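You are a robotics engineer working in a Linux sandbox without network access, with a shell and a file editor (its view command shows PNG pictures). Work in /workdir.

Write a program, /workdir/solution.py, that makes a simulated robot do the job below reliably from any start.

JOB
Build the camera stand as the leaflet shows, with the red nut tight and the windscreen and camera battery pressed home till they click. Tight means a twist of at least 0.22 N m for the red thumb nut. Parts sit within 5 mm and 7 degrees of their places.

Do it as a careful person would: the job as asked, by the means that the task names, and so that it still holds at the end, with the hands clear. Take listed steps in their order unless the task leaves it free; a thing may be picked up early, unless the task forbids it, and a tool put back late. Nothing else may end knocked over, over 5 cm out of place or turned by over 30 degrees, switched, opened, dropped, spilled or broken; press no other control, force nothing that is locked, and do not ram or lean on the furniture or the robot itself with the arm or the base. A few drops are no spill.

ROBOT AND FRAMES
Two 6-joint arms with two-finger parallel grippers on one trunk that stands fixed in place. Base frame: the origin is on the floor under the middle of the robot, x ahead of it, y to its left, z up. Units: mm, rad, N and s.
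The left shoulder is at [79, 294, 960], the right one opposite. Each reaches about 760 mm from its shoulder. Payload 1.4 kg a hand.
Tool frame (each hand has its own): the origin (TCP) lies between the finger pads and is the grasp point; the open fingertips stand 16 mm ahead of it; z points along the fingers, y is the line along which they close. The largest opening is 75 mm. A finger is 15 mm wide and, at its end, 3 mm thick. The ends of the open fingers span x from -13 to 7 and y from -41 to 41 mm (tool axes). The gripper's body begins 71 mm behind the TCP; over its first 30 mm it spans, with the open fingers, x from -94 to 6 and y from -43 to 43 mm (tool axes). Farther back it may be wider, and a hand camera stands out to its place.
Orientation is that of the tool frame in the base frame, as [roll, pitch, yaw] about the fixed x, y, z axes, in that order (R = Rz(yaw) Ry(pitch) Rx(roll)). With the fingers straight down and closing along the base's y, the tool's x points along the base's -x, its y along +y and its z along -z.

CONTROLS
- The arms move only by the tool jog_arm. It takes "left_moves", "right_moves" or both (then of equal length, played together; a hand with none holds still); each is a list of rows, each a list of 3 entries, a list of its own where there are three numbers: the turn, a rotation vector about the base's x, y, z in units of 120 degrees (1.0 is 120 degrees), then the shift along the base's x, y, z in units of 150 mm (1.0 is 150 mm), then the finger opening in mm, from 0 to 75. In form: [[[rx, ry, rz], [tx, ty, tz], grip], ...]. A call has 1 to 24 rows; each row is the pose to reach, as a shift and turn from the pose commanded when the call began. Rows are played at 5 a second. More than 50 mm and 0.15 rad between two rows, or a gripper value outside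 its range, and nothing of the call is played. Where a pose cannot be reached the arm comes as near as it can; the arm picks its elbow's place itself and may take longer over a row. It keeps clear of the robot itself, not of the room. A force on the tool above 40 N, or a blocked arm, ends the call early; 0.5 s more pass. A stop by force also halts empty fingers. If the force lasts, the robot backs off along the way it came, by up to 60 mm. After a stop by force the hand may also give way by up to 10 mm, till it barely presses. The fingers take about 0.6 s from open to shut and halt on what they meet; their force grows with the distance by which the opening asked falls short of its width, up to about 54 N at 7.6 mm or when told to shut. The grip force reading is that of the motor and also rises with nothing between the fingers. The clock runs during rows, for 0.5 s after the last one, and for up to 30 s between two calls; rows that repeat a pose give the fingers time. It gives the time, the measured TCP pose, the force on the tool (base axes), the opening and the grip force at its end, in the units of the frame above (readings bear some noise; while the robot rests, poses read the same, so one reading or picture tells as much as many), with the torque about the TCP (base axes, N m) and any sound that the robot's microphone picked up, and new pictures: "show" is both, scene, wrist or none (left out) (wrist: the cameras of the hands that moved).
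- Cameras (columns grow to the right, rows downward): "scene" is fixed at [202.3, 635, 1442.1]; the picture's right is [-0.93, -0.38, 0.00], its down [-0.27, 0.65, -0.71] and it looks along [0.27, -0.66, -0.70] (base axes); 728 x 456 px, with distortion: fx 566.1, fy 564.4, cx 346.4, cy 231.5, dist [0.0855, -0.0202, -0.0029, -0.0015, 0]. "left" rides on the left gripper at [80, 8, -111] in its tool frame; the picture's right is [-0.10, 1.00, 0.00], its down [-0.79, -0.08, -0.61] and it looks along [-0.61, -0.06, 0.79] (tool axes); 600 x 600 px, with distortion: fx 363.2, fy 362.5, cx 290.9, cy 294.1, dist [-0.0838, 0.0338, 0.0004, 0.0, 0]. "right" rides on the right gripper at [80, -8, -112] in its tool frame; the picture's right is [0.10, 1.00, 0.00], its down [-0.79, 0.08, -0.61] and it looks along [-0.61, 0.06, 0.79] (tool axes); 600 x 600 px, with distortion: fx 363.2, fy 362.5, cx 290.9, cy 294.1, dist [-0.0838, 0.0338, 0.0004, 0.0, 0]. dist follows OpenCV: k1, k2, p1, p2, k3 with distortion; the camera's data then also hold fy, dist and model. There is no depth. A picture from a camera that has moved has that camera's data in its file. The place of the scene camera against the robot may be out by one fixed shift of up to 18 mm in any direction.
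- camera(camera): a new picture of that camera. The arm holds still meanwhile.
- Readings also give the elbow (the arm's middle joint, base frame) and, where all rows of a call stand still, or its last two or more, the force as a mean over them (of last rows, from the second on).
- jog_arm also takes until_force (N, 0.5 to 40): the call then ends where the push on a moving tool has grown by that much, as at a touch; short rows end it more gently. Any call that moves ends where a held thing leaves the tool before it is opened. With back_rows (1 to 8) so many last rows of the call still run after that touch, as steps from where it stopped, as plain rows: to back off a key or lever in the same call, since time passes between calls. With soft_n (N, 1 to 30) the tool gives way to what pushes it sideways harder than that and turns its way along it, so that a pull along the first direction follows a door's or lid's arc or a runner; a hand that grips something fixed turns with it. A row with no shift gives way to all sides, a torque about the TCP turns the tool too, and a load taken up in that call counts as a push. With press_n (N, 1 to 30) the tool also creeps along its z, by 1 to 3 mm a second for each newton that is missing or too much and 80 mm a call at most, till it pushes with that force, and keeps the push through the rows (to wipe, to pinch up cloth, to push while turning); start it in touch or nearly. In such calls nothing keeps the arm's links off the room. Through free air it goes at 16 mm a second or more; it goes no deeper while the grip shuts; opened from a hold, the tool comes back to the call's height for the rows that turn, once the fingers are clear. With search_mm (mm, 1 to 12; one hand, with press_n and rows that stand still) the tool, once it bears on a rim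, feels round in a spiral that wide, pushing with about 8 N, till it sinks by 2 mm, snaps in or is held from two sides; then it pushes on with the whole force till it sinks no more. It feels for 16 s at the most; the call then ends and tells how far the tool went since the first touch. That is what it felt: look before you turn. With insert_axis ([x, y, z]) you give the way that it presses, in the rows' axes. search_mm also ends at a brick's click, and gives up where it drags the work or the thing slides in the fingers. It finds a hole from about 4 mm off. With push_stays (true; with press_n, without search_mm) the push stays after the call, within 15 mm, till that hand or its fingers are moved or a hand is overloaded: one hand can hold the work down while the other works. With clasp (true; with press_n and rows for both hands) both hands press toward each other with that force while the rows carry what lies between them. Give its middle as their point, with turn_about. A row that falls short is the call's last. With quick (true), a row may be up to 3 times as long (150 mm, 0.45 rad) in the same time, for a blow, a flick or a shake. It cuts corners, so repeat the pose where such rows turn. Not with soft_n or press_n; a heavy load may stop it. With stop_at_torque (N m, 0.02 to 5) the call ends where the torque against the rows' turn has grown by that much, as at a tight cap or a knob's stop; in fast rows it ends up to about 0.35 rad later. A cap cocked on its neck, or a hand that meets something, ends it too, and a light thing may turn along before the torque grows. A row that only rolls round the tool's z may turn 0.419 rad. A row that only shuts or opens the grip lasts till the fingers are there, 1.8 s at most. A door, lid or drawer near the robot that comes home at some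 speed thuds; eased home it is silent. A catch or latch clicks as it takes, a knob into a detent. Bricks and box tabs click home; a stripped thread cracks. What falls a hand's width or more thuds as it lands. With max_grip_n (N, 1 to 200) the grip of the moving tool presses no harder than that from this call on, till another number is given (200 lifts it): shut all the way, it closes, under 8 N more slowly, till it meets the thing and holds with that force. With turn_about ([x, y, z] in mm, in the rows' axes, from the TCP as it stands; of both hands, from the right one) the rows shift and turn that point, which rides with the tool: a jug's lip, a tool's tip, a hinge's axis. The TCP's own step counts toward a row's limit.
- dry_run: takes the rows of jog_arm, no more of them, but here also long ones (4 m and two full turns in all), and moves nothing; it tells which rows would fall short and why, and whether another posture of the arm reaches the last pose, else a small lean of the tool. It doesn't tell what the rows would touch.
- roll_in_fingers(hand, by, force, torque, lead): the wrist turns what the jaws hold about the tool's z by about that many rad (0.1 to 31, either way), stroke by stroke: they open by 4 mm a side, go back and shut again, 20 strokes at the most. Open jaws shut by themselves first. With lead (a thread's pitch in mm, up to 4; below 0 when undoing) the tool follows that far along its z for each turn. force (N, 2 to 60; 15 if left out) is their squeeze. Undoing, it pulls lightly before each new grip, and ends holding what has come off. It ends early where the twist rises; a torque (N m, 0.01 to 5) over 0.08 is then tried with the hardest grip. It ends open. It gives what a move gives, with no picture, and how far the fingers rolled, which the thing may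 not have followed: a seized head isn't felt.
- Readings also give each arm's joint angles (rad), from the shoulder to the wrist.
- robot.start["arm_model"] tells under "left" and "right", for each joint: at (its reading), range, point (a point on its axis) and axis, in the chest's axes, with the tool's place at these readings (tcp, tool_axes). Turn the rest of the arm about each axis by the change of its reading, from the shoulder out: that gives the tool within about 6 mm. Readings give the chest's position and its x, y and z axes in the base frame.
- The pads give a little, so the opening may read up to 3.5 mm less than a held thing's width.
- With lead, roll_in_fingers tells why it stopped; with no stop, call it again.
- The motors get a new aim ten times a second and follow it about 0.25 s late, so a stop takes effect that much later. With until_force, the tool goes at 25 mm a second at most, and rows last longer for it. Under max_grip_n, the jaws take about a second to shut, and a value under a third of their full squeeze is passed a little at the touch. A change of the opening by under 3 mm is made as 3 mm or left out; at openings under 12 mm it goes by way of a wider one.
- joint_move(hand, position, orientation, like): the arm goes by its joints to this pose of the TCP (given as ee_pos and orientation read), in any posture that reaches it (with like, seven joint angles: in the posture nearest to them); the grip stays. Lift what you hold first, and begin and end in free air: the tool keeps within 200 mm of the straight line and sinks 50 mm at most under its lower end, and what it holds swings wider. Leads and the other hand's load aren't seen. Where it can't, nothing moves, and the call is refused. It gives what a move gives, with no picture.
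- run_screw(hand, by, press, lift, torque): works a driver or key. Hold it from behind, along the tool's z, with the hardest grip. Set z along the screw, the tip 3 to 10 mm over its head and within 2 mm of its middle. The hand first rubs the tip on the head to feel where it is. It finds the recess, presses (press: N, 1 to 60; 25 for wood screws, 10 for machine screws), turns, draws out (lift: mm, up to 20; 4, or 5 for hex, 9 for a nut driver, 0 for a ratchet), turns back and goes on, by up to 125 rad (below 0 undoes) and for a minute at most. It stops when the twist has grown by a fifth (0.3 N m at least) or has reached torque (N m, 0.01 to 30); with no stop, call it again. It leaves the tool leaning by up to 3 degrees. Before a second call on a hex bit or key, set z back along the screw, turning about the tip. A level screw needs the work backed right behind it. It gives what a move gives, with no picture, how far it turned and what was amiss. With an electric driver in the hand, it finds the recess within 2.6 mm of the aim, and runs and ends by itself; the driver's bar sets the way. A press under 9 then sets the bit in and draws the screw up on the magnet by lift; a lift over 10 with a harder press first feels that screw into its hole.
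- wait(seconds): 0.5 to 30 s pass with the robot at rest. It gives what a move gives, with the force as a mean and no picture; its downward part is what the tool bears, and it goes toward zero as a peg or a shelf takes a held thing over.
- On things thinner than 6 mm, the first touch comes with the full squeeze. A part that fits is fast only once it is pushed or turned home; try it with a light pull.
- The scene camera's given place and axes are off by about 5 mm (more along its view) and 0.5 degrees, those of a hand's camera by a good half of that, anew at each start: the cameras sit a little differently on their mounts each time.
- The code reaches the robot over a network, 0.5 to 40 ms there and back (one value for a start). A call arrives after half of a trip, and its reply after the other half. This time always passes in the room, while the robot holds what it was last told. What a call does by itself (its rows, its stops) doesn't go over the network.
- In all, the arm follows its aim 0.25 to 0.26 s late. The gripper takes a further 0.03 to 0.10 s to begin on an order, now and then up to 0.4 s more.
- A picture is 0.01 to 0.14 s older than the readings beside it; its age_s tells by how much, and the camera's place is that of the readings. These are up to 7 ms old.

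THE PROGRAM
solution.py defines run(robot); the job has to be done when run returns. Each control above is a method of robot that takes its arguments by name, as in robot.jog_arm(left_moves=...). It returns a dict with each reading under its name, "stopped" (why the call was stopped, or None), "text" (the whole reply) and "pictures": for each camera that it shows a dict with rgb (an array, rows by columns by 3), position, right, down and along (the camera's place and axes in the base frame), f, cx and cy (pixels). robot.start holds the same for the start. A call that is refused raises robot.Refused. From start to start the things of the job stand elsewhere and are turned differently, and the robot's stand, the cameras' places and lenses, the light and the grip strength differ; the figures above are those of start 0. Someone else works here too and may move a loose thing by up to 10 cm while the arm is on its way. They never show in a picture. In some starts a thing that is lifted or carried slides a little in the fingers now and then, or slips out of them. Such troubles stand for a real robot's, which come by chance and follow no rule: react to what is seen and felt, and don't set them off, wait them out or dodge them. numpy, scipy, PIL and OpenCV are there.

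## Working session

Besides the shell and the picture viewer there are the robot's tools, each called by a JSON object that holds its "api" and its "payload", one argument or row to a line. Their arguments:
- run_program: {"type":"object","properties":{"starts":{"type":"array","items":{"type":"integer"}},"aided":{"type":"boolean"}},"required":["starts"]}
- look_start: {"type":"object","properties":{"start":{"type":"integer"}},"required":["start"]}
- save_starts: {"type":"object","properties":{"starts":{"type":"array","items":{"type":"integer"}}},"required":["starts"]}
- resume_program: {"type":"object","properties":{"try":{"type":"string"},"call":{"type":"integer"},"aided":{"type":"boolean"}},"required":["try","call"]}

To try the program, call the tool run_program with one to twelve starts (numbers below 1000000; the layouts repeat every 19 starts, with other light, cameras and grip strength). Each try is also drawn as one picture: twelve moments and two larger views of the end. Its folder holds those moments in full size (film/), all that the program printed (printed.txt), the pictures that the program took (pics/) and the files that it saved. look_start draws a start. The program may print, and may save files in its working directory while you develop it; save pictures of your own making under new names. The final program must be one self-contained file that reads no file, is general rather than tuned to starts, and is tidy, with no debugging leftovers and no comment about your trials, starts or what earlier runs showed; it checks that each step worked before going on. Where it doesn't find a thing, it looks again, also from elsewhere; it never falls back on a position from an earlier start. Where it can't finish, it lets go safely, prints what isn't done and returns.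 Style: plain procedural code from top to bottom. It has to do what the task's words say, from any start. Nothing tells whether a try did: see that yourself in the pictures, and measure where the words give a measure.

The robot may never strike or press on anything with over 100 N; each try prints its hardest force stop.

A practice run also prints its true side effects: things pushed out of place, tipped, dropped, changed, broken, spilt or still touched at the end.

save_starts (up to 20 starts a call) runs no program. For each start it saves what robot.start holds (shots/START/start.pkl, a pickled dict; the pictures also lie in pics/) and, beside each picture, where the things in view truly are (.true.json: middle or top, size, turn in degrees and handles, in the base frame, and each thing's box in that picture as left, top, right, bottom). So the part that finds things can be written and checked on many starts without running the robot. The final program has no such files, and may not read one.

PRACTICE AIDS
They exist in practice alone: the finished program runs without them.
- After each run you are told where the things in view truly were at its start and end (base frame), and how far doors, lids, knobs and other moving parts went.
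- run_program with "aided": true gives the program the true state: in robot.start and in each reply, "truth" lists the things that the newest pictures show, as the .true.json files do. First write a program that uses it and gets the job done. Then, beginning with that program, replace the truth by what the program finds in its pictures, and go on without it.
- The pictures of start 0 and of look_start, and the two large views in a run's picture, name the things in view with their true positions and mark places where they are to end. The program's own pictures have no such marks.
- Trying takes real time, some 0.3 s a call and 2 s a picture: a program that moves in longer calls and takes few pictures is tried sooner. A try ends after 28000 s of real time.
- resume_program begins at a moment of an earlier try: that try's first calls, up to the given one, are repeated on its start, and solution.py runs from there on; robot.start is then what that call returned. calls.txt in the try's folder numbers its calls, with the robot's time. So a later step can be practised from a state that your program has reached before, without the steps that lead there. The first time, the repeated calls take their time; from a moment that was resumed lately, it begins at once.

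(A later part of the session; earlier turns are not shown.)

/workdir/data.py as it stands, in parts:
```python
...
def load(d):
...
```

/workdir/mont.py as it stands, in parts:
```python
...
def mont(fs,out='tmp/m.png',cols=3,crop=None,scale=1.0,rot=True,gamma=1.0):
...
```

```bash
cd /workdir; cat explib.py e3.py t4.py t6.py t7.py mont.py
```

```text
import cv2, pickle, time
G={}
LOG=[]
def pose(r,h):
    return np.array(r[h+'_ee_pos']), Rot.from_euler('xyz', r[h+'_orientation']).as_matrix()
def joints(r,h): return np.array(r[h+'_joint angles'])[[0,1,3,4,5,6]]
def init(robot):
    G['robot']=robot;G['r']=robot.start
    G['cmd']={h:pose(robot.start,h) for h in('left','right')}
    G['grip']={'left':75,'right':75};G['n']=0
def keep(r,what,**kw):
    G['n']+=1
    LOG.append(dict(n=G['n'],what=what,r={k:v for k,v in r.items() if k!='pictures'},cmd=dict(G['cmd']),**kw))
def play(h,poses,grip=None,**kw):
    grip=G['grip'][h] if grip is None else grip
    G['grip'][h]=grip
    for i in range(0,len(poses),24):
        p0,R0=G['cmd'][h]
        rows=[[list(map(float,Rot.from_matrix(R@R0.T).as_rotvec()/np.radians(120))),list(map(float,(p-p0)/150)),float(grip)] for p,R in poses[i:i+24]]
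        r=G['robot'].jog_arm(**{h+'_moves':rows},**kw)
        G['r']=r;G['cmd'][h]=poses[i:i+24][-1]
        extra=[l for l in r['text'].split('\n') if not l.startswith(('left_','right_','chest','time','left joints','right joints'))]
        if r['stopped'] or extra: print('   !!',r['stopped'],extra)
        if r['stopped']: G['cmd'][h]=pose(r,h)
        keep(r,'jog',h=h)
        if r['stopped']: break
    return r
def line(h,p,R,step=30,turn=0.1,hold=0,**kw):
    p0,R0=G['cmd'][h];d=np.array(p,float)-p0;w=Rot.from_matrix(R@R0.T).as_rotvec()
    n=int(max(np.linalg.norm(d)/step,np.linalg.norm(w)/turn))+1
    ps=[(p0+d*k/n,Rot.from_rotvec(w*k/n).as_matrix()@R0) for k in range(1,n+1)]
    return play(h,ps+ps[-1:]*hold,**kw)
def go(h,p,R,hold=1,**kw):
    p=np.array(p,float)
    q0,e0=ik(h,*G['cmd'][h],joints(G['r'],h))
    q1,e=ik(h,p,R)
    if e>1: print('unreachable',h,p,e);return None
    n=1
    while True:
        ps=[fk(h,q0+(q1-q0)*k/n) for k in range(n+1)]
        if all(np.linalg.norm(a[0]-b[0])<40 and Rot.from_matrix(a[1]@b[1].T).magnitude()<0.12 for a,b in zip(ps,ps[1:])):break
        n+=1
    return play(h,ps[1:]+ps[-1:]*hold,**kw)
def snap(c,tag=''):
    r=G['robot'].camera(camera=c)
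    p=r['pictures'][c]
    keep(r,'cam',h=c,tag=tag,pic={k:v for k,v in p.items() if k!='rgb'},reading={k:v for k,v in G['r'].items() if k!='pictures'})
    cv2.imwrite('my_%03d_%s.png'%(G['n'],c),p['rgb'][:,:,::-1])
    return r
def save(): pickle.dump(LOG,open('log.pkl','wb'))
def azim(h,p): return np.degrees(np.arctan2(p[1]-(300 if h=='left' else -300),p[0]-60))
def ori(yaw,tilt,roll=0): return rz(yaw)@ry(-tilt)@DOWN@rz(roll)
def show(h):
    r=G['r'];p,R=pose(r,h);c=G['cmd'][h]
    print(h,'t',r['time'],'p',p,'err',p-c[0],np.degrees(Rot.from_matrix(R@c[1].T).as_rotvec()),'F',r[h+'_wrist_force'],'T',r[h+'_wrist_torque'],'w',r[h+'_width'],r[h+'_gripper_force'])
def run(robot):
    init(robot)
    rng=np.random.default_rng(1)
    go('left',[300,400,980],ori(0,0));go('right',[350,-350,980],ori(0,0))
    h='right'
    def rel(steps,**kw):
        rows=[[list(map(float,s[3:]/np.radians(120))),list(map(float,s[:3]/150)),G['grip'][h]] for s in steps]
        G['r']=r=robot.jog_arm(**{h+'_moves':rows},**kw);return r
    def err(p,R):
        a,B=pose(G['r'],h);return np.r_[p-a,Rot.from_matrix(R@B.T).as_rotvec()]
    fmt=lambda e:'(%.1f %.1f %.1f|%.2f)'%(*e[:3],np.degrees(np.linalg.norm(e[3:])))
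    for mode in ('plain','plain','plain','dither','dither','dither','dither2','dither2','dither2'):
        p=np.array([510,-60,880.])+rng.uniform(-30,30,3);R=ori(rng.uniform(0,30),rng.uniform(35,55))
        G['cmd'][h]=pose(G['r'],h);go(h,p-[60,60,-40],R);go(h,p,R,hold=2);s=mode+fmt(err(p,R))
        for k in range(5):
            e=err(p,R)
            if mode=='plain': rel([e]*3)
            elif mode=='dither': rel([e+np.r_[a*np.array([1,1,1.]),0,0,0] for a in (4,4,-3,-3,2,2,-1,-1,0,0)])
            else: rel([e+np.r_[0,0,a,0,0,0] for a in (8,8,6,4,2,0,0)])
            s+=fmt(err(p,R))
        print(s)
        s='  down:'
        for k in range(4):
            rel([np.r_[0,0,-a,0,0,0] for a in (2,4,5,5)]);p[2]-=5;s+=fmt(err(p,R))+str(G['r'][h+'_wrist_force'])
        print(s)
        robot.wait(seconds=2);G['r']=robot.wait(seconds=.5);print('  rest',fmt(err(p,R)))
    # stiffness on the green plate, start 1: plate 448,0
    G['grip'][h]=0;G['cmd'][h]=pose(G['r'],h)
    R=ori(30,30);p=np.array([450,-30,790.]);go(h,p,R,hold=3);show(h)
    r=rel([np.r_[0,0,-a,0,0,0] for a in np.arange(1,21)*2.],until_force=6);print(r['text'][:900]);p=pose(r,h)[0]
    for k in range(7):
        r=rel([np.r_[0,0,-2,0,0,0]]*4);print('push',2*k+2,fmt(err(p,R)),r[h+'_wrist_force'],r['stopped'])
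    r=rel([np.r_[0,0,a,0,0,0] for a in (10,20,34,34,34)]);print('back 20 above',fmt(err(p,R)),r[h+'_wrist_force'])
    r=rel([np.r_[0,0,-16,0,0,0]]*3)
    r=rel([np.zeros(6)]*15,press_n=15,insert_axis=[0,0,-1]);print(fmt(err(p,R)),r[h+'_wrist_force'],r['stopped'],[l for l in r['text'].split('\n') if not l.startswith(('left_','right_','chest'))])
    r=rel([np.zeros(6)]*4);print('after',fmt(err(p,R)),r[h+'_wrist_force'])
    r=rel([np.r_[0,0,a,0,0,0] for a in (10,20,20,20)]);print('up 20',fmt(err(p,R)),r[h+'_wrist_force'])
    print(r.keys())
from ba import *
D=load('runs/004_start12')
K=frame([398,50,745]);P0,par=pickle.load(open('tmp/p004b.pkl','rb'))
par.update(pz=44,pi=12.6,mi=10.5,mz=33.5,Bx=-90,By=-245,Bhx=10,Bhy=17,Bz=12,Bi=3.,ch=2.,cd=2.5,Li=6,Ci=15)
UP=(0,0,1)
def build(p):
    g=type('',(),p);t=g.t
    L=(g.sx,g.ly);P=(g.sx,0);M=(g.sx,g.my)
    sq=lambda hx,hy,z,c:mouth(square(hx,hy,z,c),square(hx-g.ch,hy-g.ch,z-g.cd,c))
    return [block(85,105,0,t),mark(rect(g.gx0,g.gx1,-g.gy,g.gy,t),UP),box(-160,180,-310,310,-5,0),
     block(g.lo,g.lo,t,g.lz,L),sq(g.li,g.li,g.lz,L),
     block(g.po,g.po,t,g.pz,P),sq(g.pi,g.pi,g.pz,P),
     drum(g.mo,t,g.mz,M),mouth(ring(g.mi,20,g.mz,M),ring(g.mi-g.ch,20,g.mz-g.cd,M)),
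     block(g.Po,g.Po,0,g.Pz,(105,175)),block(10,10,1,158,(105,175)),
     block(g.Lo,g.Lo,0,g.Lz,(105,-180)),mark(square(g.Li,g.Li,g.Lz,(105,-180)),UP),
     drum(g.Mo,0,g.Mz,(120,-270)),drum(8,1,88,(120,-270)),
     block(g.Dx,g.Dy,0,g.Dz,(30,-255)),block(1.5,27.5,1,51,(30,-255)),
     block(g.Co,g.Co,0,g.Cz,(-90,-165)),mark(square(g.Ci,g.Ci,g.Cz,(-90,-165)),UP),
     block(g.Bhx,g.Bhy,0,g.Bz,(g.Bx,g.By)),mark(square(g.Bhx-g.Bi,g.Bhy-g.Bi,g.Bz,(g.Bx,g.By)),UP)]
obs=[]
for n in P0:
    V=D[n];V['mask']=finger_mask(V);obs.append([V,P0[n],True])
for sg in ((3,2,1.5,1),(1.5,1,.7,.7)): S=bundle(build,par,[k for k in par if k[1:]!='j'],obs,sigs=sg)
pickle.dump(({o[0]['n']:o[1] for o in obs},par),open('tmp/p004c.pkl','wb'))
O={o[0]['n']:o for o in obs}
ov=lambda n,c,h:overlay(O[n][0],S,O[n][1],260,centre=np.array(c,float),half=h)
mont([ov(17,(63,75,20),25),ov(17,(63,0,25),35),ov(19,(63,-77,20),28),ov(76,(-90,-245,10),30),ov(56,(63,-77,20),28),ov(70,(30,-255,20),45)],cols=6,rot=False)
# error model
def feats(h,q):
    p,R,ps,ax=fk(h,q,True)
    pts=[(ps[1]+ps[2])/2,(ps[2]+ps[3])/2,ps[4],p-R@np.array([44,0,110])];m=[1.5,1.0,0.7,1.0];first=[1,2,3,4]
    tau=np.array([sum(mm*9.81e-3*np.cross(pt-ps[j],[0,0,-1])@ax[j] for pt,mm,f in zip(pts,m,first) if j<=f or f==4) for j in range(6)])
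    return tau
for h in('left','right'):
    ob=[o for o in obs if o[0]['h']==h and o[0]['n'] not in (33,64,66,72)]
    def res(x,prior=True):
        r=[]
        for V,M,_ in ob:
            q=V['q'];tau=feats(h,q);X=inv(V['tool'])@V['T']
            A=inv(frame(*fk(h,q)))@V['tool']
            T=frame(*fk(h,q+x[:6]+x[6:12]*tau))@A@nudge(np.eye(4),x[12:18])@X
            E=inv(T)@nudge(K,x[18:24])@inv(M)
            c=carry(E,[0,0,200])-[0,0,200]
            r.append(np.r_[c,np.degrees(rotvec(E))*3])
        r=np.array(r)
        if not prior: return r
        return np.r_[r.ravel(),x[:6]/.05,x[6:12]/.01,x[12:15]/3,x[15:18]/.005,x[18:21]/1,x[21:24]/.002]
    s=least_squares(res,np.zeros(24),loss='soft_l1',x_scale=np.r_[[.01]*6,[.002]*6,1,1,1,.003,.003,.003,1,1,1,.003,.003,.003])
    x=s.x;print(h,'off',np.degrees(x[:6]),'comp',np.degrees(x[6:12]),'\n mount',x[12:15],np.degrees(x[15:18]),'base',x[18:21],np.degrees(x[21:]))
    r=res(x,False)
    for o,rr in zip(ob,r): print(o[0]['n'],rr[:3].round(1),(rr[3:]/3).round(2),end=' | ')
    print()
from ba import *
D=load('runs/005_start5')
par=dict(zt=16.,z1=-13.,z2=-50.,f0=5.,f1=6.,f2=8.,b0=-5.5,b1=-27.,b2=-50.,t0=2.6,t1=6.5,t2=18.,i0=0.,i1=0.,i2=1.,zb=8.,bb=-12.)
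def finger(p,s):
    g=type('',(),p)
    sec=lambda z,f,b,i,t:np.array([[b,s*i,z],[f,s*i,z],[f,s*t,z],[b,s*t,z]])
    u=(g.zt-g.zb)/(g.zt-g.z1);mix=lambda a,b:a+(b-a)*u
    A=sec(g.zt,g.f0,g.b0,g.i0,g.t0);C=sec(g.z1,g.f1,g.b1,g.i1,g.t1);E=sec(g.z2,g.f2,g.b2,g.i2,g.t2)
    return [prism(C,A),prism(E,C)]
groups=[[D[n] for n in (5,7,9,11)],[D[n] for n in (18,20,22,24)]]
X=[inv(g[0]['tool'])@g[0]['T'] for g in groups]
for s in range(19):
    d=pickle.load(open(f'shots/{s}/start.pkl','rb'))
    for h in('left','right'):
        V=make_view(d['pictures'][h]);V['w']=75.;V['h']=h;V['n']=s
        groups.append([V]);X.append(inv(frame(d[h+'_ee_pos'],Rot.from_euler('xyz',d[h+'_orientation']).as_matrix()))@V['T'])
for g in groups:
    for V in g:
        V['mask']=np.zeros((600,600),np.uint8);V['mask'][355:]=1
xs=[np.zeros(6) for g in groups];free=[k for k in par if k not in('zb','bb','z2','zt','f0')]
SP=np.array([2.5]*3+[.004]*3)
def items(j,x,F):
    M=inv(nudge(X[j],x));out=[]
    for V in groups[j]:
        Ms={s:M@frame([0,s*max(V['w'],0)/2,0]) for s in(1,-1)}
        out+=[(V,F[s],Ms[s],[(F[-s],Ms[-s])] if V['w']>3 else []) for s in(1,-1)]
    return out
for it,sig in enumerate((5,4,3,3,2,2,1.5,1.5,1,1,1,1,1,.7,.7,.7)):
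    F={s:shape(finger(par,s),1.5) for s in(1,-1)};dF=[]
    for S in F.values(): S['sharp'][:]=False
    for k in free:
        q=dict(par);q[k]+=.01;dF.append({s:shape(finger(q,s),like=F[s])['P'] for s in(1,-1)})
    nf=len(free);N=nf+6*len(groups);H=np.zeros((N,N));gr=np.zeros(N);H[:nf,:nf]=np.eye(nf)/25;tot=sq=0
    for j in range(len(groups)):
        xs[j]=settle(lambda x:items(j,x,F),SP,(sig,sig),xs[j])['x']
        I=items(j,xs[j],F);st=[items(j,xs[j]+e*1e-5,F) for e in np.eye(6)];sl=slice(nf+6*j,nf+6*j+6)
        H[sl,sl]+=np.diag(1/SP**2);gr[sl]-=xs[j]/SP**2
        for a,(V,S,M,bl) in enumerate(I):
            s=1 if S is F[1] else -1;i=seen(V,S,M,bl);uv,n,off,pk=probe(V,S,M,i,int(2.5*sig)+1);e,w=match(off,pk,sig);tot+=w.sum();sq+=(w*e*e).sum();w=w*.2/sig**2
            J=np.hstack([np.stack([((project(V,carry(M,P[s][i]))-uv)*n).sum(1)/.01 for P in dF],1),slopes(V,S,M,i,n)@np.stack([gap(M,t[a][2]) for t in st],1)*1e5])
            ix=np.r_[np.arange(nf),np.arange(sl.start,sl.stop)];H[np.ix_(ix,ix)]+=J.T@(w[:,None]*J);gr[ix]+=J.T@(w*e)
    d=np.linalg.solve(H,gr)
    for a,k in enumerate(free): par[k]+=d[a]
    for j in range(len(groups)): xs[j]=xs[j]+d[nf+6*j:nf+6*j+6]
print(np.sqrt(sq/tot),{k:round(float(v),2) for k,v in par.items()})
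T=np.array([nudge(X[j],xs[j])[:3,3]-X[j][:3,3] for j in range(len(X))]);A=np.degrees(np.array(xs)[:,3:])
for k in (0,1): print('mean',T[2+k::2].mean(0),'sd',T[2+k::2].std(0),A[2+k::2].mean(0),A[2+k::2].std(0),'abs',np.array([nudge(X[j],xs[j])[:3,3] for j in range(2+k,len(X),2)]).mean(0),np.array([nudge(X[j],xs[j])[:3,3] for j in range(2+k,len(X),2)]).std(0))
print(T[:2],T[12:14],A[:2],A[12:14]);print('start12',T[26:28])
ims=[]
for j,a in ((0,0),(0,3),(1,2),(2,0),(3,0),(16,0)):
    V=groups[j][a];ims.append(draw(V,[(S,M,(0,0,255)) for W,S,M,b in items(j,xs[j],F) if W is V],1.5,(110,230,480,390)))
mont(ims,cols=3,rot=False)
from ba import *
from models0 import *
def poses(D,K,ns):
    out={};E={}
    for n in ns:
        V=D[n];V['mask']=finger_mask(V);h=V['h'];t=V['tool'][:3,3]
        if h in E: C=frame(t+E[h][0],E[h][1])@frame(-t)@V['T'];M=inv(C)@K;M,sc=refine(V,KIT,M,(10,8,6,4,3,2,1.5,1),prior=(5,.03))
        else:
            M,sc=refine(V,KIT,inv(V['T'])@K,(25,20,15,10,6,4,2,1.5),np.clip(V['green'],0,0.25)*200,KIT['piece']==1,prior=(10,0.1))
            M,sc=refine(V,KIT,M,(6,4,3,2,1.5,1));e=K@inv(M)@inv(V['T']);E[h]=(carry(e,t)-t,e[:3,:3])
        out[n]=M;print(n,round(sc,2),end='; ')
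    return out
D5=load('runs/005_start5');K5=frame([498,-50,745]);P5=poses(D5,K5,[57,31,33,35,37,39,41,43,45,47,49,51,53,55])
D4=load('runs/004_start12');K4=frame([398,50,745]);P4=pickle.load(open('tmp/p004c.pkl','rb'))[0]
Q=poses(D4,K4,[5,29,31,35,39,41,43]);P4.update(Q)
for V in D4.values(): V['mask']=finger_mask(V)
def fitpart(build,par,free,D,P,ns,T0,step=1.5,sigs=(5,4,3,2,1.5,1,1),viewfree=(0.7,.002)):
    """part pose shared; per-view small freedom"""
    par=dict(par);T=T0
    S=shape(build(par),step)
    r=settle(lambda x:[(D[n],S,P[n]@nudge(T,x),()) for n in ns],[3,3,3,.05,.05,.05],sigs);T=nudge(T,r['x'])
    obs=[[D[n],P[n]@T,True] for n in ns]
    for sg in ((3,2,1.5,1),(1,1,.7,.7)): S=bundle(build,par,free,obs,sg,step,prior=(0.3,.002))
    print('pose',T[:3,3],Rot.from_matrix(T[:3,:3]).as_euler('xyz',degrees=True))
    return S,obs
G=lambda p:type('',(),p)
ims=[]
def lamp(p):
    g=G(p)
    out=[block(g.s,g.s,0,g.z0),box(g.xf,g.xb,-g.hy,g.hy,g.z0,104),box(g.xr,g.xf,-g.hy,g.hy,g.z0,g.zl),mark(np.array([[g.xf,-g.ly,g.l0],[g.xf,g.ly,g.l0],[g.xf,g.ly,g.l1],[g.xf,-g.ly,g.l1]]),(-1,0,0))]
    for s in(1,-1): out+=[box(g.xr,g.xf,s*g.wy,s*g.hy,g.zl,g.zr),box(g.xr,g.xl,s*g.py,s*g.wy,g.zl,g.zr)]
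    return out
p=dict(s=4,z0=62,xf=-7,xb=7,hy=31,xr=-16,zl=65,ly=27,l0=66,l1=102,wy=28,zr=103,xl=-13,py=23.5)
S,obs=fitpart(lamp,p,list(p),D5,P5,[31,33,35,37,39,41],frame([108,-180,0]))
ims+=[overlay(o[0],S,o[1],300,centre=np.array([0,0,75.]),half=45) for o in (obs[2],obs[3])]
def cam(p):
    g=G(p)
    return [block(g.h,g.hy,g.z0,58),drum(g.r,0,g.z0),mouth(square(g.sx,g.sy,58),square(g.sx-g.ch,g.sy-g.ch,58-g.ch)),mark(np.array([[-g.h,-g.ly,g.l0],[-g.h,g.ly,g.l0],[-g.h,g.ly,g.l1],[-g.h,-g.ly,g.l1]]),(-1,0,0))]
p=dict(h=20,hy=20,z0=22,r=12,sx=7.5,sy=14.5,ch=2,ly=16,l0=28,l1=52)
S,obs=fitpart(cam,p,list(p),D4,P4,[7,50,78,82,84,86,88],frame([247-398,-61,0],rz(-137+90)));ims+=[overlay(o[0],S,o[1],300) for o in (obs[-1],obs[0])]
S,obs=fitpart(cam,p,list(p),D5,P5,[43,45,47,49,57],frame([441-498,-161,1],rz(-26+90)));ims+=[overlay(o[0],S,o[1],300) for o in (obs[3],)]
def arm(p):
    g=G(p);c=(g.cx,0)
    out=[box(g.cx+g.H,g.x1,-g.w,g.w,0,g.t),block(g.H,g.H,0,g.t,c),mark(square(g.q,g.q,g.t),UP),mark(ring(g.r,24,g.t,c),UP)]
    for a in(1,-1):
        for b in(1,-1): out+=[box(g.cx+a*g.ci,g.cx+a*g.co,b*g.cl,b*g.co,g.t,21),box(g.cx+a*g.cl,g.cx+a*g.ci,b*g.ci,b*g.co,g.t,21)]
    return out
p=dict(cx=-78,H=26,x1=18,w=18,t=14,q=6.5,r=13.5,ci=20.5,co=24,cl=13)
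S,obs=fitpart(arm,p,list(p),D4,P4,[3,5,23,25,29,31,33,35,37,45,54],frame([0,285,0],rz(9+90))@frame([43,0,0]));ims+=[overlay(o[0],S,o[1],300) for o in (obs[7],obs[5])]
def nut(p):
    g=G(p)
    return [drum(17,g.z0,g.z1,n=10),prism(ring(17,10,g.z1),ring(g.rt,10,22)),drum(g.r,0,g.z0,n=16)]
p=dict(z0=6,z1=20.5,rt=15.5,r=9)
for y in (0,18):
    S,obs=fitpart(nut,p,list(p),D4,P4,[23,25,27,52,88],frame([279-398,152,0],rz(75+y)));ims+=[overlay(o[0],S,o[1],300) for o in (obs[1],)]
def post(p):
    g=G(p)
    return [block(10,10,0,g.z1),block(g.q,g.q,g.z1,g.z2),drum(g.r,g.z2,188,n=12)]
p=dict(z1=158,q=6,z2=172,r=3)
S,obs=fitpart(post,p,list(p),D4,P4,[37,45,39,41,43],frame([105,175,0]));ims+=[overlay(o[0],S,o[1],300,centre=np.array([0,0,170.]),half=25) for o in (obs[0],obs[4])]
def wind(p):
    g=G(p)
    return [drum(g.r,0,g.h,n=24),mark(ring(g.a,24,0),(0,0,-1))]
p=dict(r=15,h=38,a=9.5)
S,obs=fitpart(wind,p,list(p),D4,P4,[74,76,78,80,84,86],frame([226-398,-121,12],rz(-137)@rx(98))@frame([0,0,-19]));ims+=[overlay(o[0],S,o[1],300) for o in (obs[0],)]
mont(ims,cols=6,rot=False)
import sys,cv2,numpy as np,glob,os
def mont(fs,out='tmp/m.png',cols=3,crop=None,scale=1.0,rot=True,gamma=1.0):
    ims=[]
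    for f in fs:
        im=cv2.imread(f) if isinstance(f,str) else f
        if crop: im=im[crop[1]:crop[3],crop[0]:crop[2]]
        if gamma!=1: im=(255*(im/255.)**gamma).astype(np.uint8)
        if rot: im=cv2.rotate(im,cv2.ROTATE_180)
        if scale!=1: im=cv2.resize(im,None,fx=scale,fy=scale,interpolation=cv2.INTER_CUBIC if scale>1 else cv2.INTER_AREA)
        im=np.ascontiguousarray(im)
        if isinstance(f,str): cv2.putText(im,os.path.basename(f)[:-4],(3,14),0,0.5,(0,255,255),1)
        ims.append(im)
    H=max(i.shape[0] for i in ims);W=max(i.shape[1] for i in ims)
    ims=[cv2.copyMakeBorder(i,0,H-i.shape[0],0,W-i.shape[1],0) for i in ims]
    while len(ims)%cols: ims.append(np.zeros_like(ims[0]))
    cv2.imwrite(out,np.vstack([np.hstack(ims[i:i+cols]) for i in range(0,len(ims),cols)]))
```

View /workdir/start0/pics/000_scene.png

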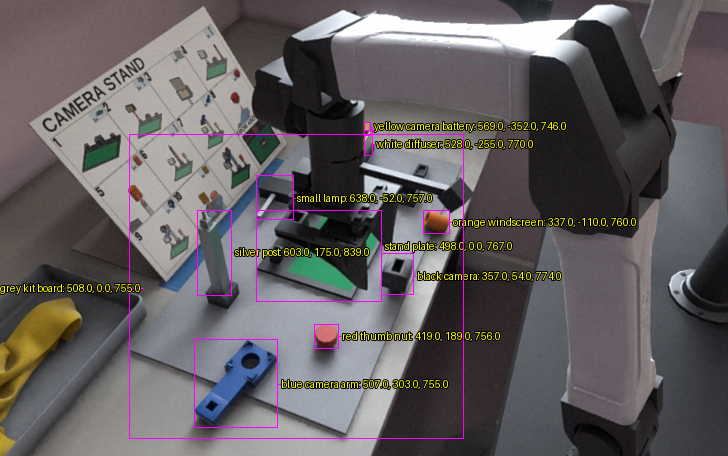

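```bash
cd /workdir; cat > lay.py <<'E'
import json,glob,numpy as np
def truth(s):
    out={}
    for f in sorted(glob.glob(f'shots/{s}/pics/*.true.json')):
        d=json.load(open(f))
        for e in (d if isinstance(d,list) else d.get('things',d)): out[e['name']]=e
    return out
if __name__=='__main__':
    print(truth(0)['small lamp'])
    for s in range(19):
        t=truth(s);k=np.array(t['stand plate']['centre'])*[1,1,0]+[0,0,745]
        line=f'{s:2d} K({k[0]:.0f},{k[1]:.0f}) '
        for n,a in (('small lamp','L'),('blue camera arm','A'),('black camera','C'),('red thumb nut','N'),('orange windscreen','W'),('yellow camera battery','B')):
            if n in t:
                e=t[n];c=np.array(e['centre'])-k;line+=f"{a}({c[0]:.0f},{c[1]:.0f},{c[2]:.0f} y{e.get('yaw',0):.0f} t{e.get('tilt',0):.0f}) "
            else: line+=a+'? '
        print(line)
E
python lay.py
```

```text
{'name': 'small lamp', 'centre': [638.0, -52.0, 757.0], 'size': [62.0, 23.0, 104.0], 'yaw': 3.0, 'tilt': 90, 'foot_top_z': [745.0, 768.0], 'box': [256, 175, 293, 219]}
 0 K(498,0) L(140,-52,12 y3 t90) A(9,303,10 y-9 t0) C(-141,54,29 y93 t0) N(-79,189,11 y-26 t0) W(-161,-110,15 y-77 t108) B(71,-352,1 y-163 t90) 
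 1 K(448,0) L(139,-120,12 y35 t90) A(60,363,8 y-172 t3) C(-53,-182,30 y-6 t5) N(-144,15,11 y109 t0) W(-134,-86,14 y-120 t90) B(7,-325,3 y-77 t90) 
 2 K(498,100) L(137,-112,12 y-26 t90) A(79,276,10 y-173 t0) C(-135,-156,29 y-101 t0) N(-141,139,11 y-43 t0) W(-134,10,14 y1 t90) B(0,-389,1 y54 t90) 
 3 K(448,100) L(121,20,12 y150 t90) A(-50,280,10 y92 t0) C(-56,-180,30 y61 t5) N(-21,147,11 y136 t0) W(-155,-41,14 y-147 t90) B(114,-376,1 y118 t90) 
 4 K(448,50) L(122,-110,12 y79 t90) A(28,215,10 y-12 t0) C(-143,73,29 y52 t0) N(-150,174,11 y-122 t0) W(-122,-120,14 y-60 t90) B(-72,-308,6 y32 t90) 
 5 K(498,-50) L(105,-180,52 y-90 t1) A(55,304,10 y141 t0) C(-57,-161,30 y-26 t3) N(-125,-57,11 y-105 t0) W(-144,-177,14 y-57 t90) B(-34,-291,6 y153 t90) 
 6 K(448,100) L(146,52,12 y-13 t90) A(-39,329,9 y-172 t3) C(-157,-62,29 y-162 t0) N(-148,91,11 y-31 t0) W(-149,4,14 y86 t90) B(-79,-320,4 y46 t97) 
 7 K(448,100) L(133,-129,12 y49 t90) A(-27,181,10 y-123 t0) C(-130,-37,29 y-115 t0) N(-159,31,11 y-81 t0) W(-125,-102,14 y106 t90) B(-28,-241,6 y24 t90) 
 8 K(498,150) L(196,-79,28 y-180 t90) A(100,266,10 y115 t0) C(-39,-177,29 y-115 t0) N(-128,-153,11 y158 t0) W(-148,-89,14 y-171 t90) B(-119,-304,6 y95 t90) 
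 9 K(448,150) L(143,86,12 y168 t90) A(10,274,10 y-87 t0) C(-140,-157,29 y-172 t0) N(-170,140,6 y-15 t0) W(-38,142,14 y68 t90) B(168,-270,6 y-18 t90) Traceback (most recent call last):
  File "/workdir/lay.py", line 11, in <module>
    t=truth(s);k=np.array(t['stand plate']['centre'])*[1,1,0]+[0,0,745]
                          ~^^^^^^^^^^^^^^^
KeyError: 'stand plate'
```

```bash
cd /workdir; cat > lay.py <<'E'
import json,glob,numpy as np
KITS={0:(498,0),1:(448,0),2:(498,100),3:(448,100),4:(448,50),5:(498,-50),6:(448,100),7:(448,100),8:(498,150),9:(448,150),10:(498,0),11:(448,50),12:(398,50),13:(498,-50),14:(498,100),15:(448,50),16:(448,0),17:(448,-50),18:(498,0)}
def truth(s):
    out={}
    for f in sorted(glob.glob(f'shots/{s}/pics/*.true.json')):
        d=json.load(open(f))
        for e in (d if isinstance(d,list) else d.get('things',d)): out[e['name']]=e
    return out
if __name__=='__main__':
    for s in range(10,19):
        t=truth(s);k=np.array([*KITS[s],745])
        line=f'{s:2d} K({k[0]:.0f},{k[1]:.0f}) '
        for n,a in (('small lamp','L'),('blue camera arm','A'),('black camera','C'),('red thumb nut','N'),('orange windscreen','W'),('yellow camera battery','B')):
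            if n in t:
                e=t[n];c=np.array(e['centre'])-k;line+=f"{a}({c[0]:.0f},{c[1]:.0f},{c[2]:.0f} y{e.get('yaw',0):.0f} t{e.get('tilt',0):.0f}) "
            else: line+=a+'? '
        print(line)
    for s in range(19):
        t=truth(s);k=np.array([*KITS[s],745])
        print(s,[(n[:9],list(np.array(t[n]['centre'])-k),t[n]['size'],t[n]['yaw']) for n in ('stand leaflet','grey tray') if n in t].__repr__().replace('np.float64',''))
E
python lay.py; ls runs/005_start5/*.png | head -50; ls start0 start0/pics
```

```text
10 K(498,0) L(131,-94,12 y-28 t90) A(47,308,10 y39 t0) C(-143,22,29 y-31 t0) N(-43,154,11 y-32 t0) W(-155,-166,14 y153 t90) B(59,-272,6 y-179 t90) 
11 K(448,50) L(148,-167,12 y179 t90) A(111,271,10 y32 t0) C(-90,-165,31 y-90 t0) N(49,150,11 y76 t0) W(-172,-2,12 y-135 t98) B(-19,-344,1 y-158 t90) 
12 K(398,50) L(110,-105,31 y-30 t90) A(0,285,10 y9 t0) C(-152,-60,29 y-141 t0) N(-119,152,11 y75 t0) W(-172,-121,12 y-137 t98) B(-135,-183,6 y-70 t90) 
13 K(498,-50) L(69,-156,11 y-175 t89) A(-34,197,10 y-103 t0) C(-144,43,29 y-121 t0) N(-168,-92,9 y84 t23) W(-30,-141,14 y-13 t90) B(-50,-325,3 y73 t91) 
14 K(498,100) L(66,-178,12 y-155 t90) A(25,185,10 y-179 t0) C(-134,-4,29 y-60 t0) N(-153,142,11 y16 t0) W(-130,70,14 y129 t90) B(-79,-292,6 y81 t90) 
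15 K(448,50) L(141,-113,12 y-123 t89) A(99,288,10 y-91 t0) C(-90,-165,31 y-90 t0) N(5,153,11 y37 t0) W(-145,-88,14 y-49 t90) B(-90,-356,1 y-145 t90) 
16 K(448,0) L(133,-177,12 y-176 t90) A(99,284,10 y97 t0) C(-156,21,29 y-178 t0) N(-31,138,11 y-88 t0) W(-47,-142,14 y-19 t90) B(-22,-234,6 y-35 t90) 
17 K(448,-50) L(130,-180,12 y177 t90) A(49,235,10 y0 t0) C(-159,92,29 y11 t0) N(-146,151,11 y-36 t0) W(11,-172,14 y148 t90) B(117,-337,1 y90 t90) 
18 K(498,0) L(140,65,12 y-23 t90) A(6,239,10 y155 t0) C(-126,-71,29 y-18 t0) N(44,138,11 y-102 t0) W(-137,-173,14 y150 t90) B(-20,-209,6 y34 t90) 
0 []
1 []
2 []
3 []
4 []
5 []
6 []
7 [('stand lea', [(297.0), (-12.0), (128.0)], [420.0, 193.0, 265.0], -90.0)]
8 []
9 []
10 []
11 []
12 [('stand lea', [(300.0), (-39.0), (128.0)], [420.0, 193.0, 265.0], -88.0)]
13 []
14 []
15 []
16 []
17 []
18 []
runs/005_start5/film.png
runs/005_start5/my_005_left.png
runs/005_start5/my_007_left.png
runs/005_start5/my_009_left.png
runs/005_start5/my_011_left.png
runs/005_start5/my_013_left.png
runs/005_start5/my_015_left.png
runs/005_start5/my_018_right.png
runs/005_start5/my_020_right.png
runs/005_start5/my_022_right.png
runs/005_start5/my_024_right.png
runs/005_start5/my_026_right.png
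runs/005_start5/my_028_right.png
runs/005_start5/my_031_right.png
runs/005_start5/my_033_right.png
runs/005_start5/my_035_right.png
runs/005_start5/my_037_right.png
runs/005_start5/my_039_right.png
runs/005_start5/my_041_right.png
runs/005_start5/my_043_right.png
runs/005_start5/my_045_right.png
runs/005_start5/my_047_right.png
runs/005_start5/my_049_right.png
runs/005_start5/my_051_right.png
runs/005_start5/my_053_right.png
runs/005_start5/my_055_right.png
runs/005_start5/my_057_right.png
runs/005_start5/my_061_left.png
runs/005_start5/my_063_left.png
runs/005_start5/my_064_right.png
runs/005_start5/my_066_left.png
runs/005_start5/my_068_left.png
runs/005_start5/my_069_scene.png
start0:
pics

start0/pics:
000_left.json
000_left.png
000_right.json
000_right.png
000_scene.json
000_scene.png
```

```bash
cd /workdir; python - <<'E'
from mont import mont
mont([f'runs/005_start5/my_{n:03d}_right.png' for n in (31,33,35,37,39,41)],cols=3,crop=(150,60,450,330),scale=1.5,gamma=0.7)
E
```

```text
(no output)
```

View /workdir/tmp/m.png

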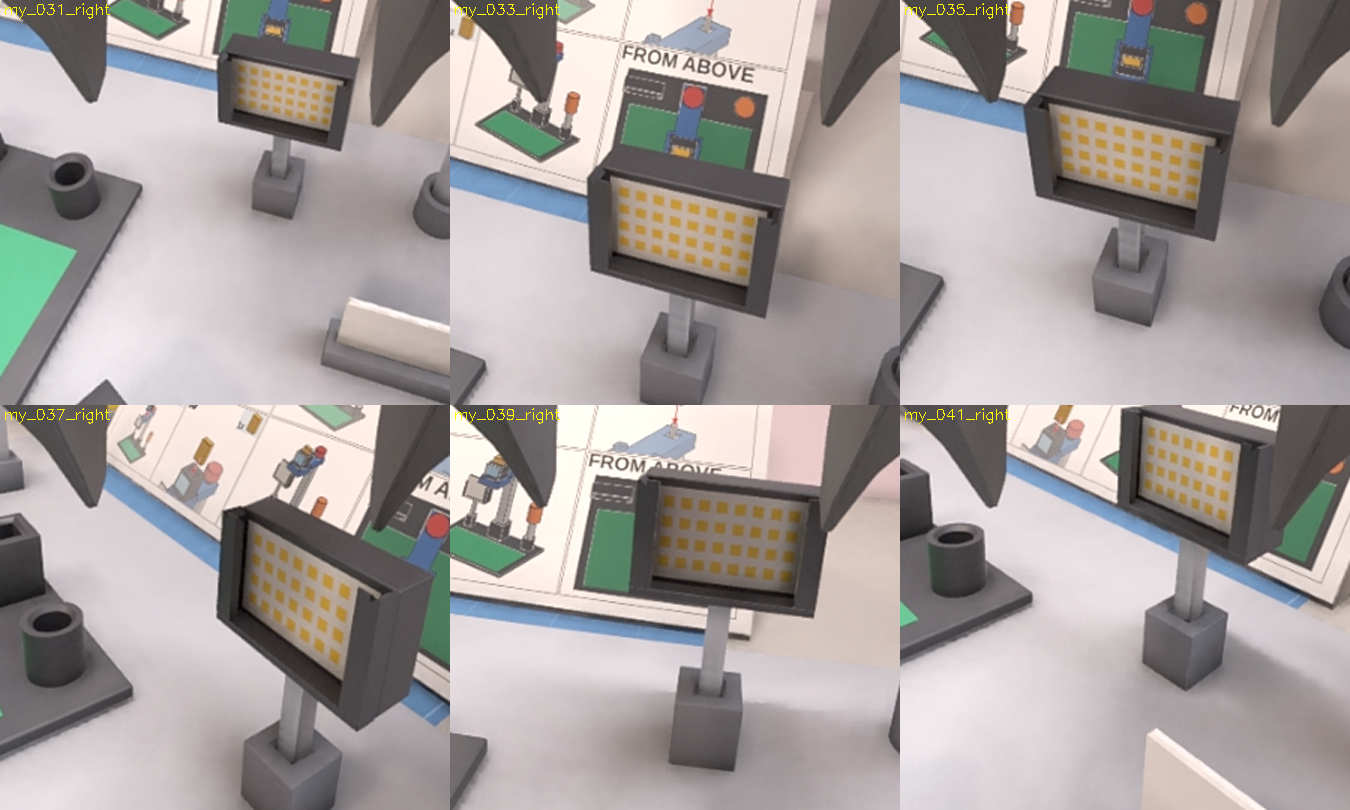

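```bash
cd /workdir; python - <<'E'
import pickle,numpy as np
for s in (0,1,5,8,12,17):
    d=pickle.load(open(f'shots/{s}/start.pkl','rb'))
    m=d['arm_model']['right']
    print(s,{k:d[k] for k in d if k.startswith('chest')},d['left_ee_pos'],d['right_ee_pos'])
print(m)
print([k for k in d])
E
grep -n -i -A3 "stopped in row" runs/006_start1/printed.txt | cut -c1-600 | head; grep -n "None \[" runs/006_start1/printed.txt | tail -3 | cut -c1-600
python - <<'E'
import sys;sys.path.insert(0,'/workdir')
import os;os.chdir('/workdir')
from mont import mont
mont([f'runs/005_start5/my_{n}.png' for n in ('061_left','064_right','066_left','068_left')],cols=4,scale=0.62,gamma=0.6)
E
```

```text
0 {'chest position': [0.0, -0.1, 960.0], 'chest axes': [[1.0, 0.0, 0.0], [0.0, 1.0, 0.0], [0.0, 0.0, 1.0]]} [346.9, 192.5, 969.1] [262.6, -455.6, 990.8]
1 {'chest position': [0.2, -0.0, 959.9], 'chest axes': [[1.0, 0.0, 0.0], [0.0, 1.0, 0.0], [0.0, 0.0, 1.0]]} [267.8, 52.4, 969.6] [300.9, -144.3, 969.4]
5 {'chest position': [0.0, 0.1, 960.0], 'chest axes': [[1.0, 0.0, 0.0], [0.0, 1.0, 0.0], [0.0, 0.0, 1.0]]} [272.5, 10.6, 969.5] [296.6, -260.5, 1026.2]
8 {'chest position': [0.1, -0.3, 960.1], 'chest axes': [[1.0, 0.0, 0.0], [0.0, 1.0, 0.0], [0.0, 0.0, 1.0]]} [276.6, 189.2, 1028.3] [279.9, -430.4, 966.2]
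12 {'chest position': [0.0, -0.0, 960.0], 'chest axes': [[1.0, 0.0, 0.0], [0.0, 1.0, 0.0], [0.0, 0.0, 1.0]]} [344.6, 194.2, 969.4] [322.8, -86.1, 969.4]
17 {'chest position': [0.2, -0.1, 960.0], 'chest axes': [[1.0, 0.0, 0.0], [0.0, 1.0, 0.0], [0.0, 0.0, 1.0]]} [321.1, 92.5, 969.3] [239.9, -484.3, 989.3]
{'at': [-0.68452, 0.06126, 0.0, 1.72508, 1.34827, 1.5783, -0.67998], 'range': [[-2.58309, 3.01942], [-1.53589, 2.05949], [0.0, 0.0], [0.03491, 3.05433], [-1.53589, 1.53589], [0.03491, 3.10669], [-2.05949, 2.05949]], 'point': [[60.0, -300.0, -40.9], [75.5, -312.6, 0.0], [75.5, -312.6, 0.0], [88.0, -322.8, 263.5], [283.4, -482.3, 269.7], [314.4, -507.6, 196.0], [283.8, -483.0, 160.4]], 'axis': [[0.0, 0.0, 1.0], [0.6323, 0.7747, 0.0], [0.0, 0.0, 0.0], [0.6323, 0.7747, 0.0], [0.6323, 0.7747, 0.0], [-0.7747, 0.6323, -0.0071], [0.0007, -0.0103, -0.9999]], 'slides': [False, False, False, False, False, False, False], 'tcp': [239.9, -484.2, 29.4], 'tool_axes': [[-1.0, 0.0046, -0.0008], [0.0046, 0.9999, -0.0103], [0.0007, -0.0103, -0.9999]]}
['stopped', 'text', 'time', 'left_ee_pos', 'left_orientation', 'left_wrist_force', 'left_wrist_torque', 'left_width', 'left_gripper_force', 'left_joint angles', 'left_elbow', 'right_ee_pos', 'right_orientation', 'right_wrist_force', 'right_wrist_torque', 'right_width', 'right_gripper_force', 'right_joint angles', 'right_elbow', 'chest position', 'chest axes', 'pictures', 'arm_model']
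49:stopped in row 15 (right hand): the force on the tool changed by as much as was asked; the commanded pose now lies on th
50-push 2 (-0.3 -1.0 0.2|0.90) [-3.7, -2.9, 2.3] None
51-push 4 (0.0 -1.0 0.8|0.88) [-5.5, -3.9, 8.7] None
52-push 6 (-0.4 -0.7 1.2|0.88) [-3.9, -2.1, 10.2] None
58:(0.4 0.3 1.9|0.88) [-5.9, -4.8, 17.3] None ['time: 219.3', "right joints allow a turn about the tool's z of: [1.92, -2.094]"]
```

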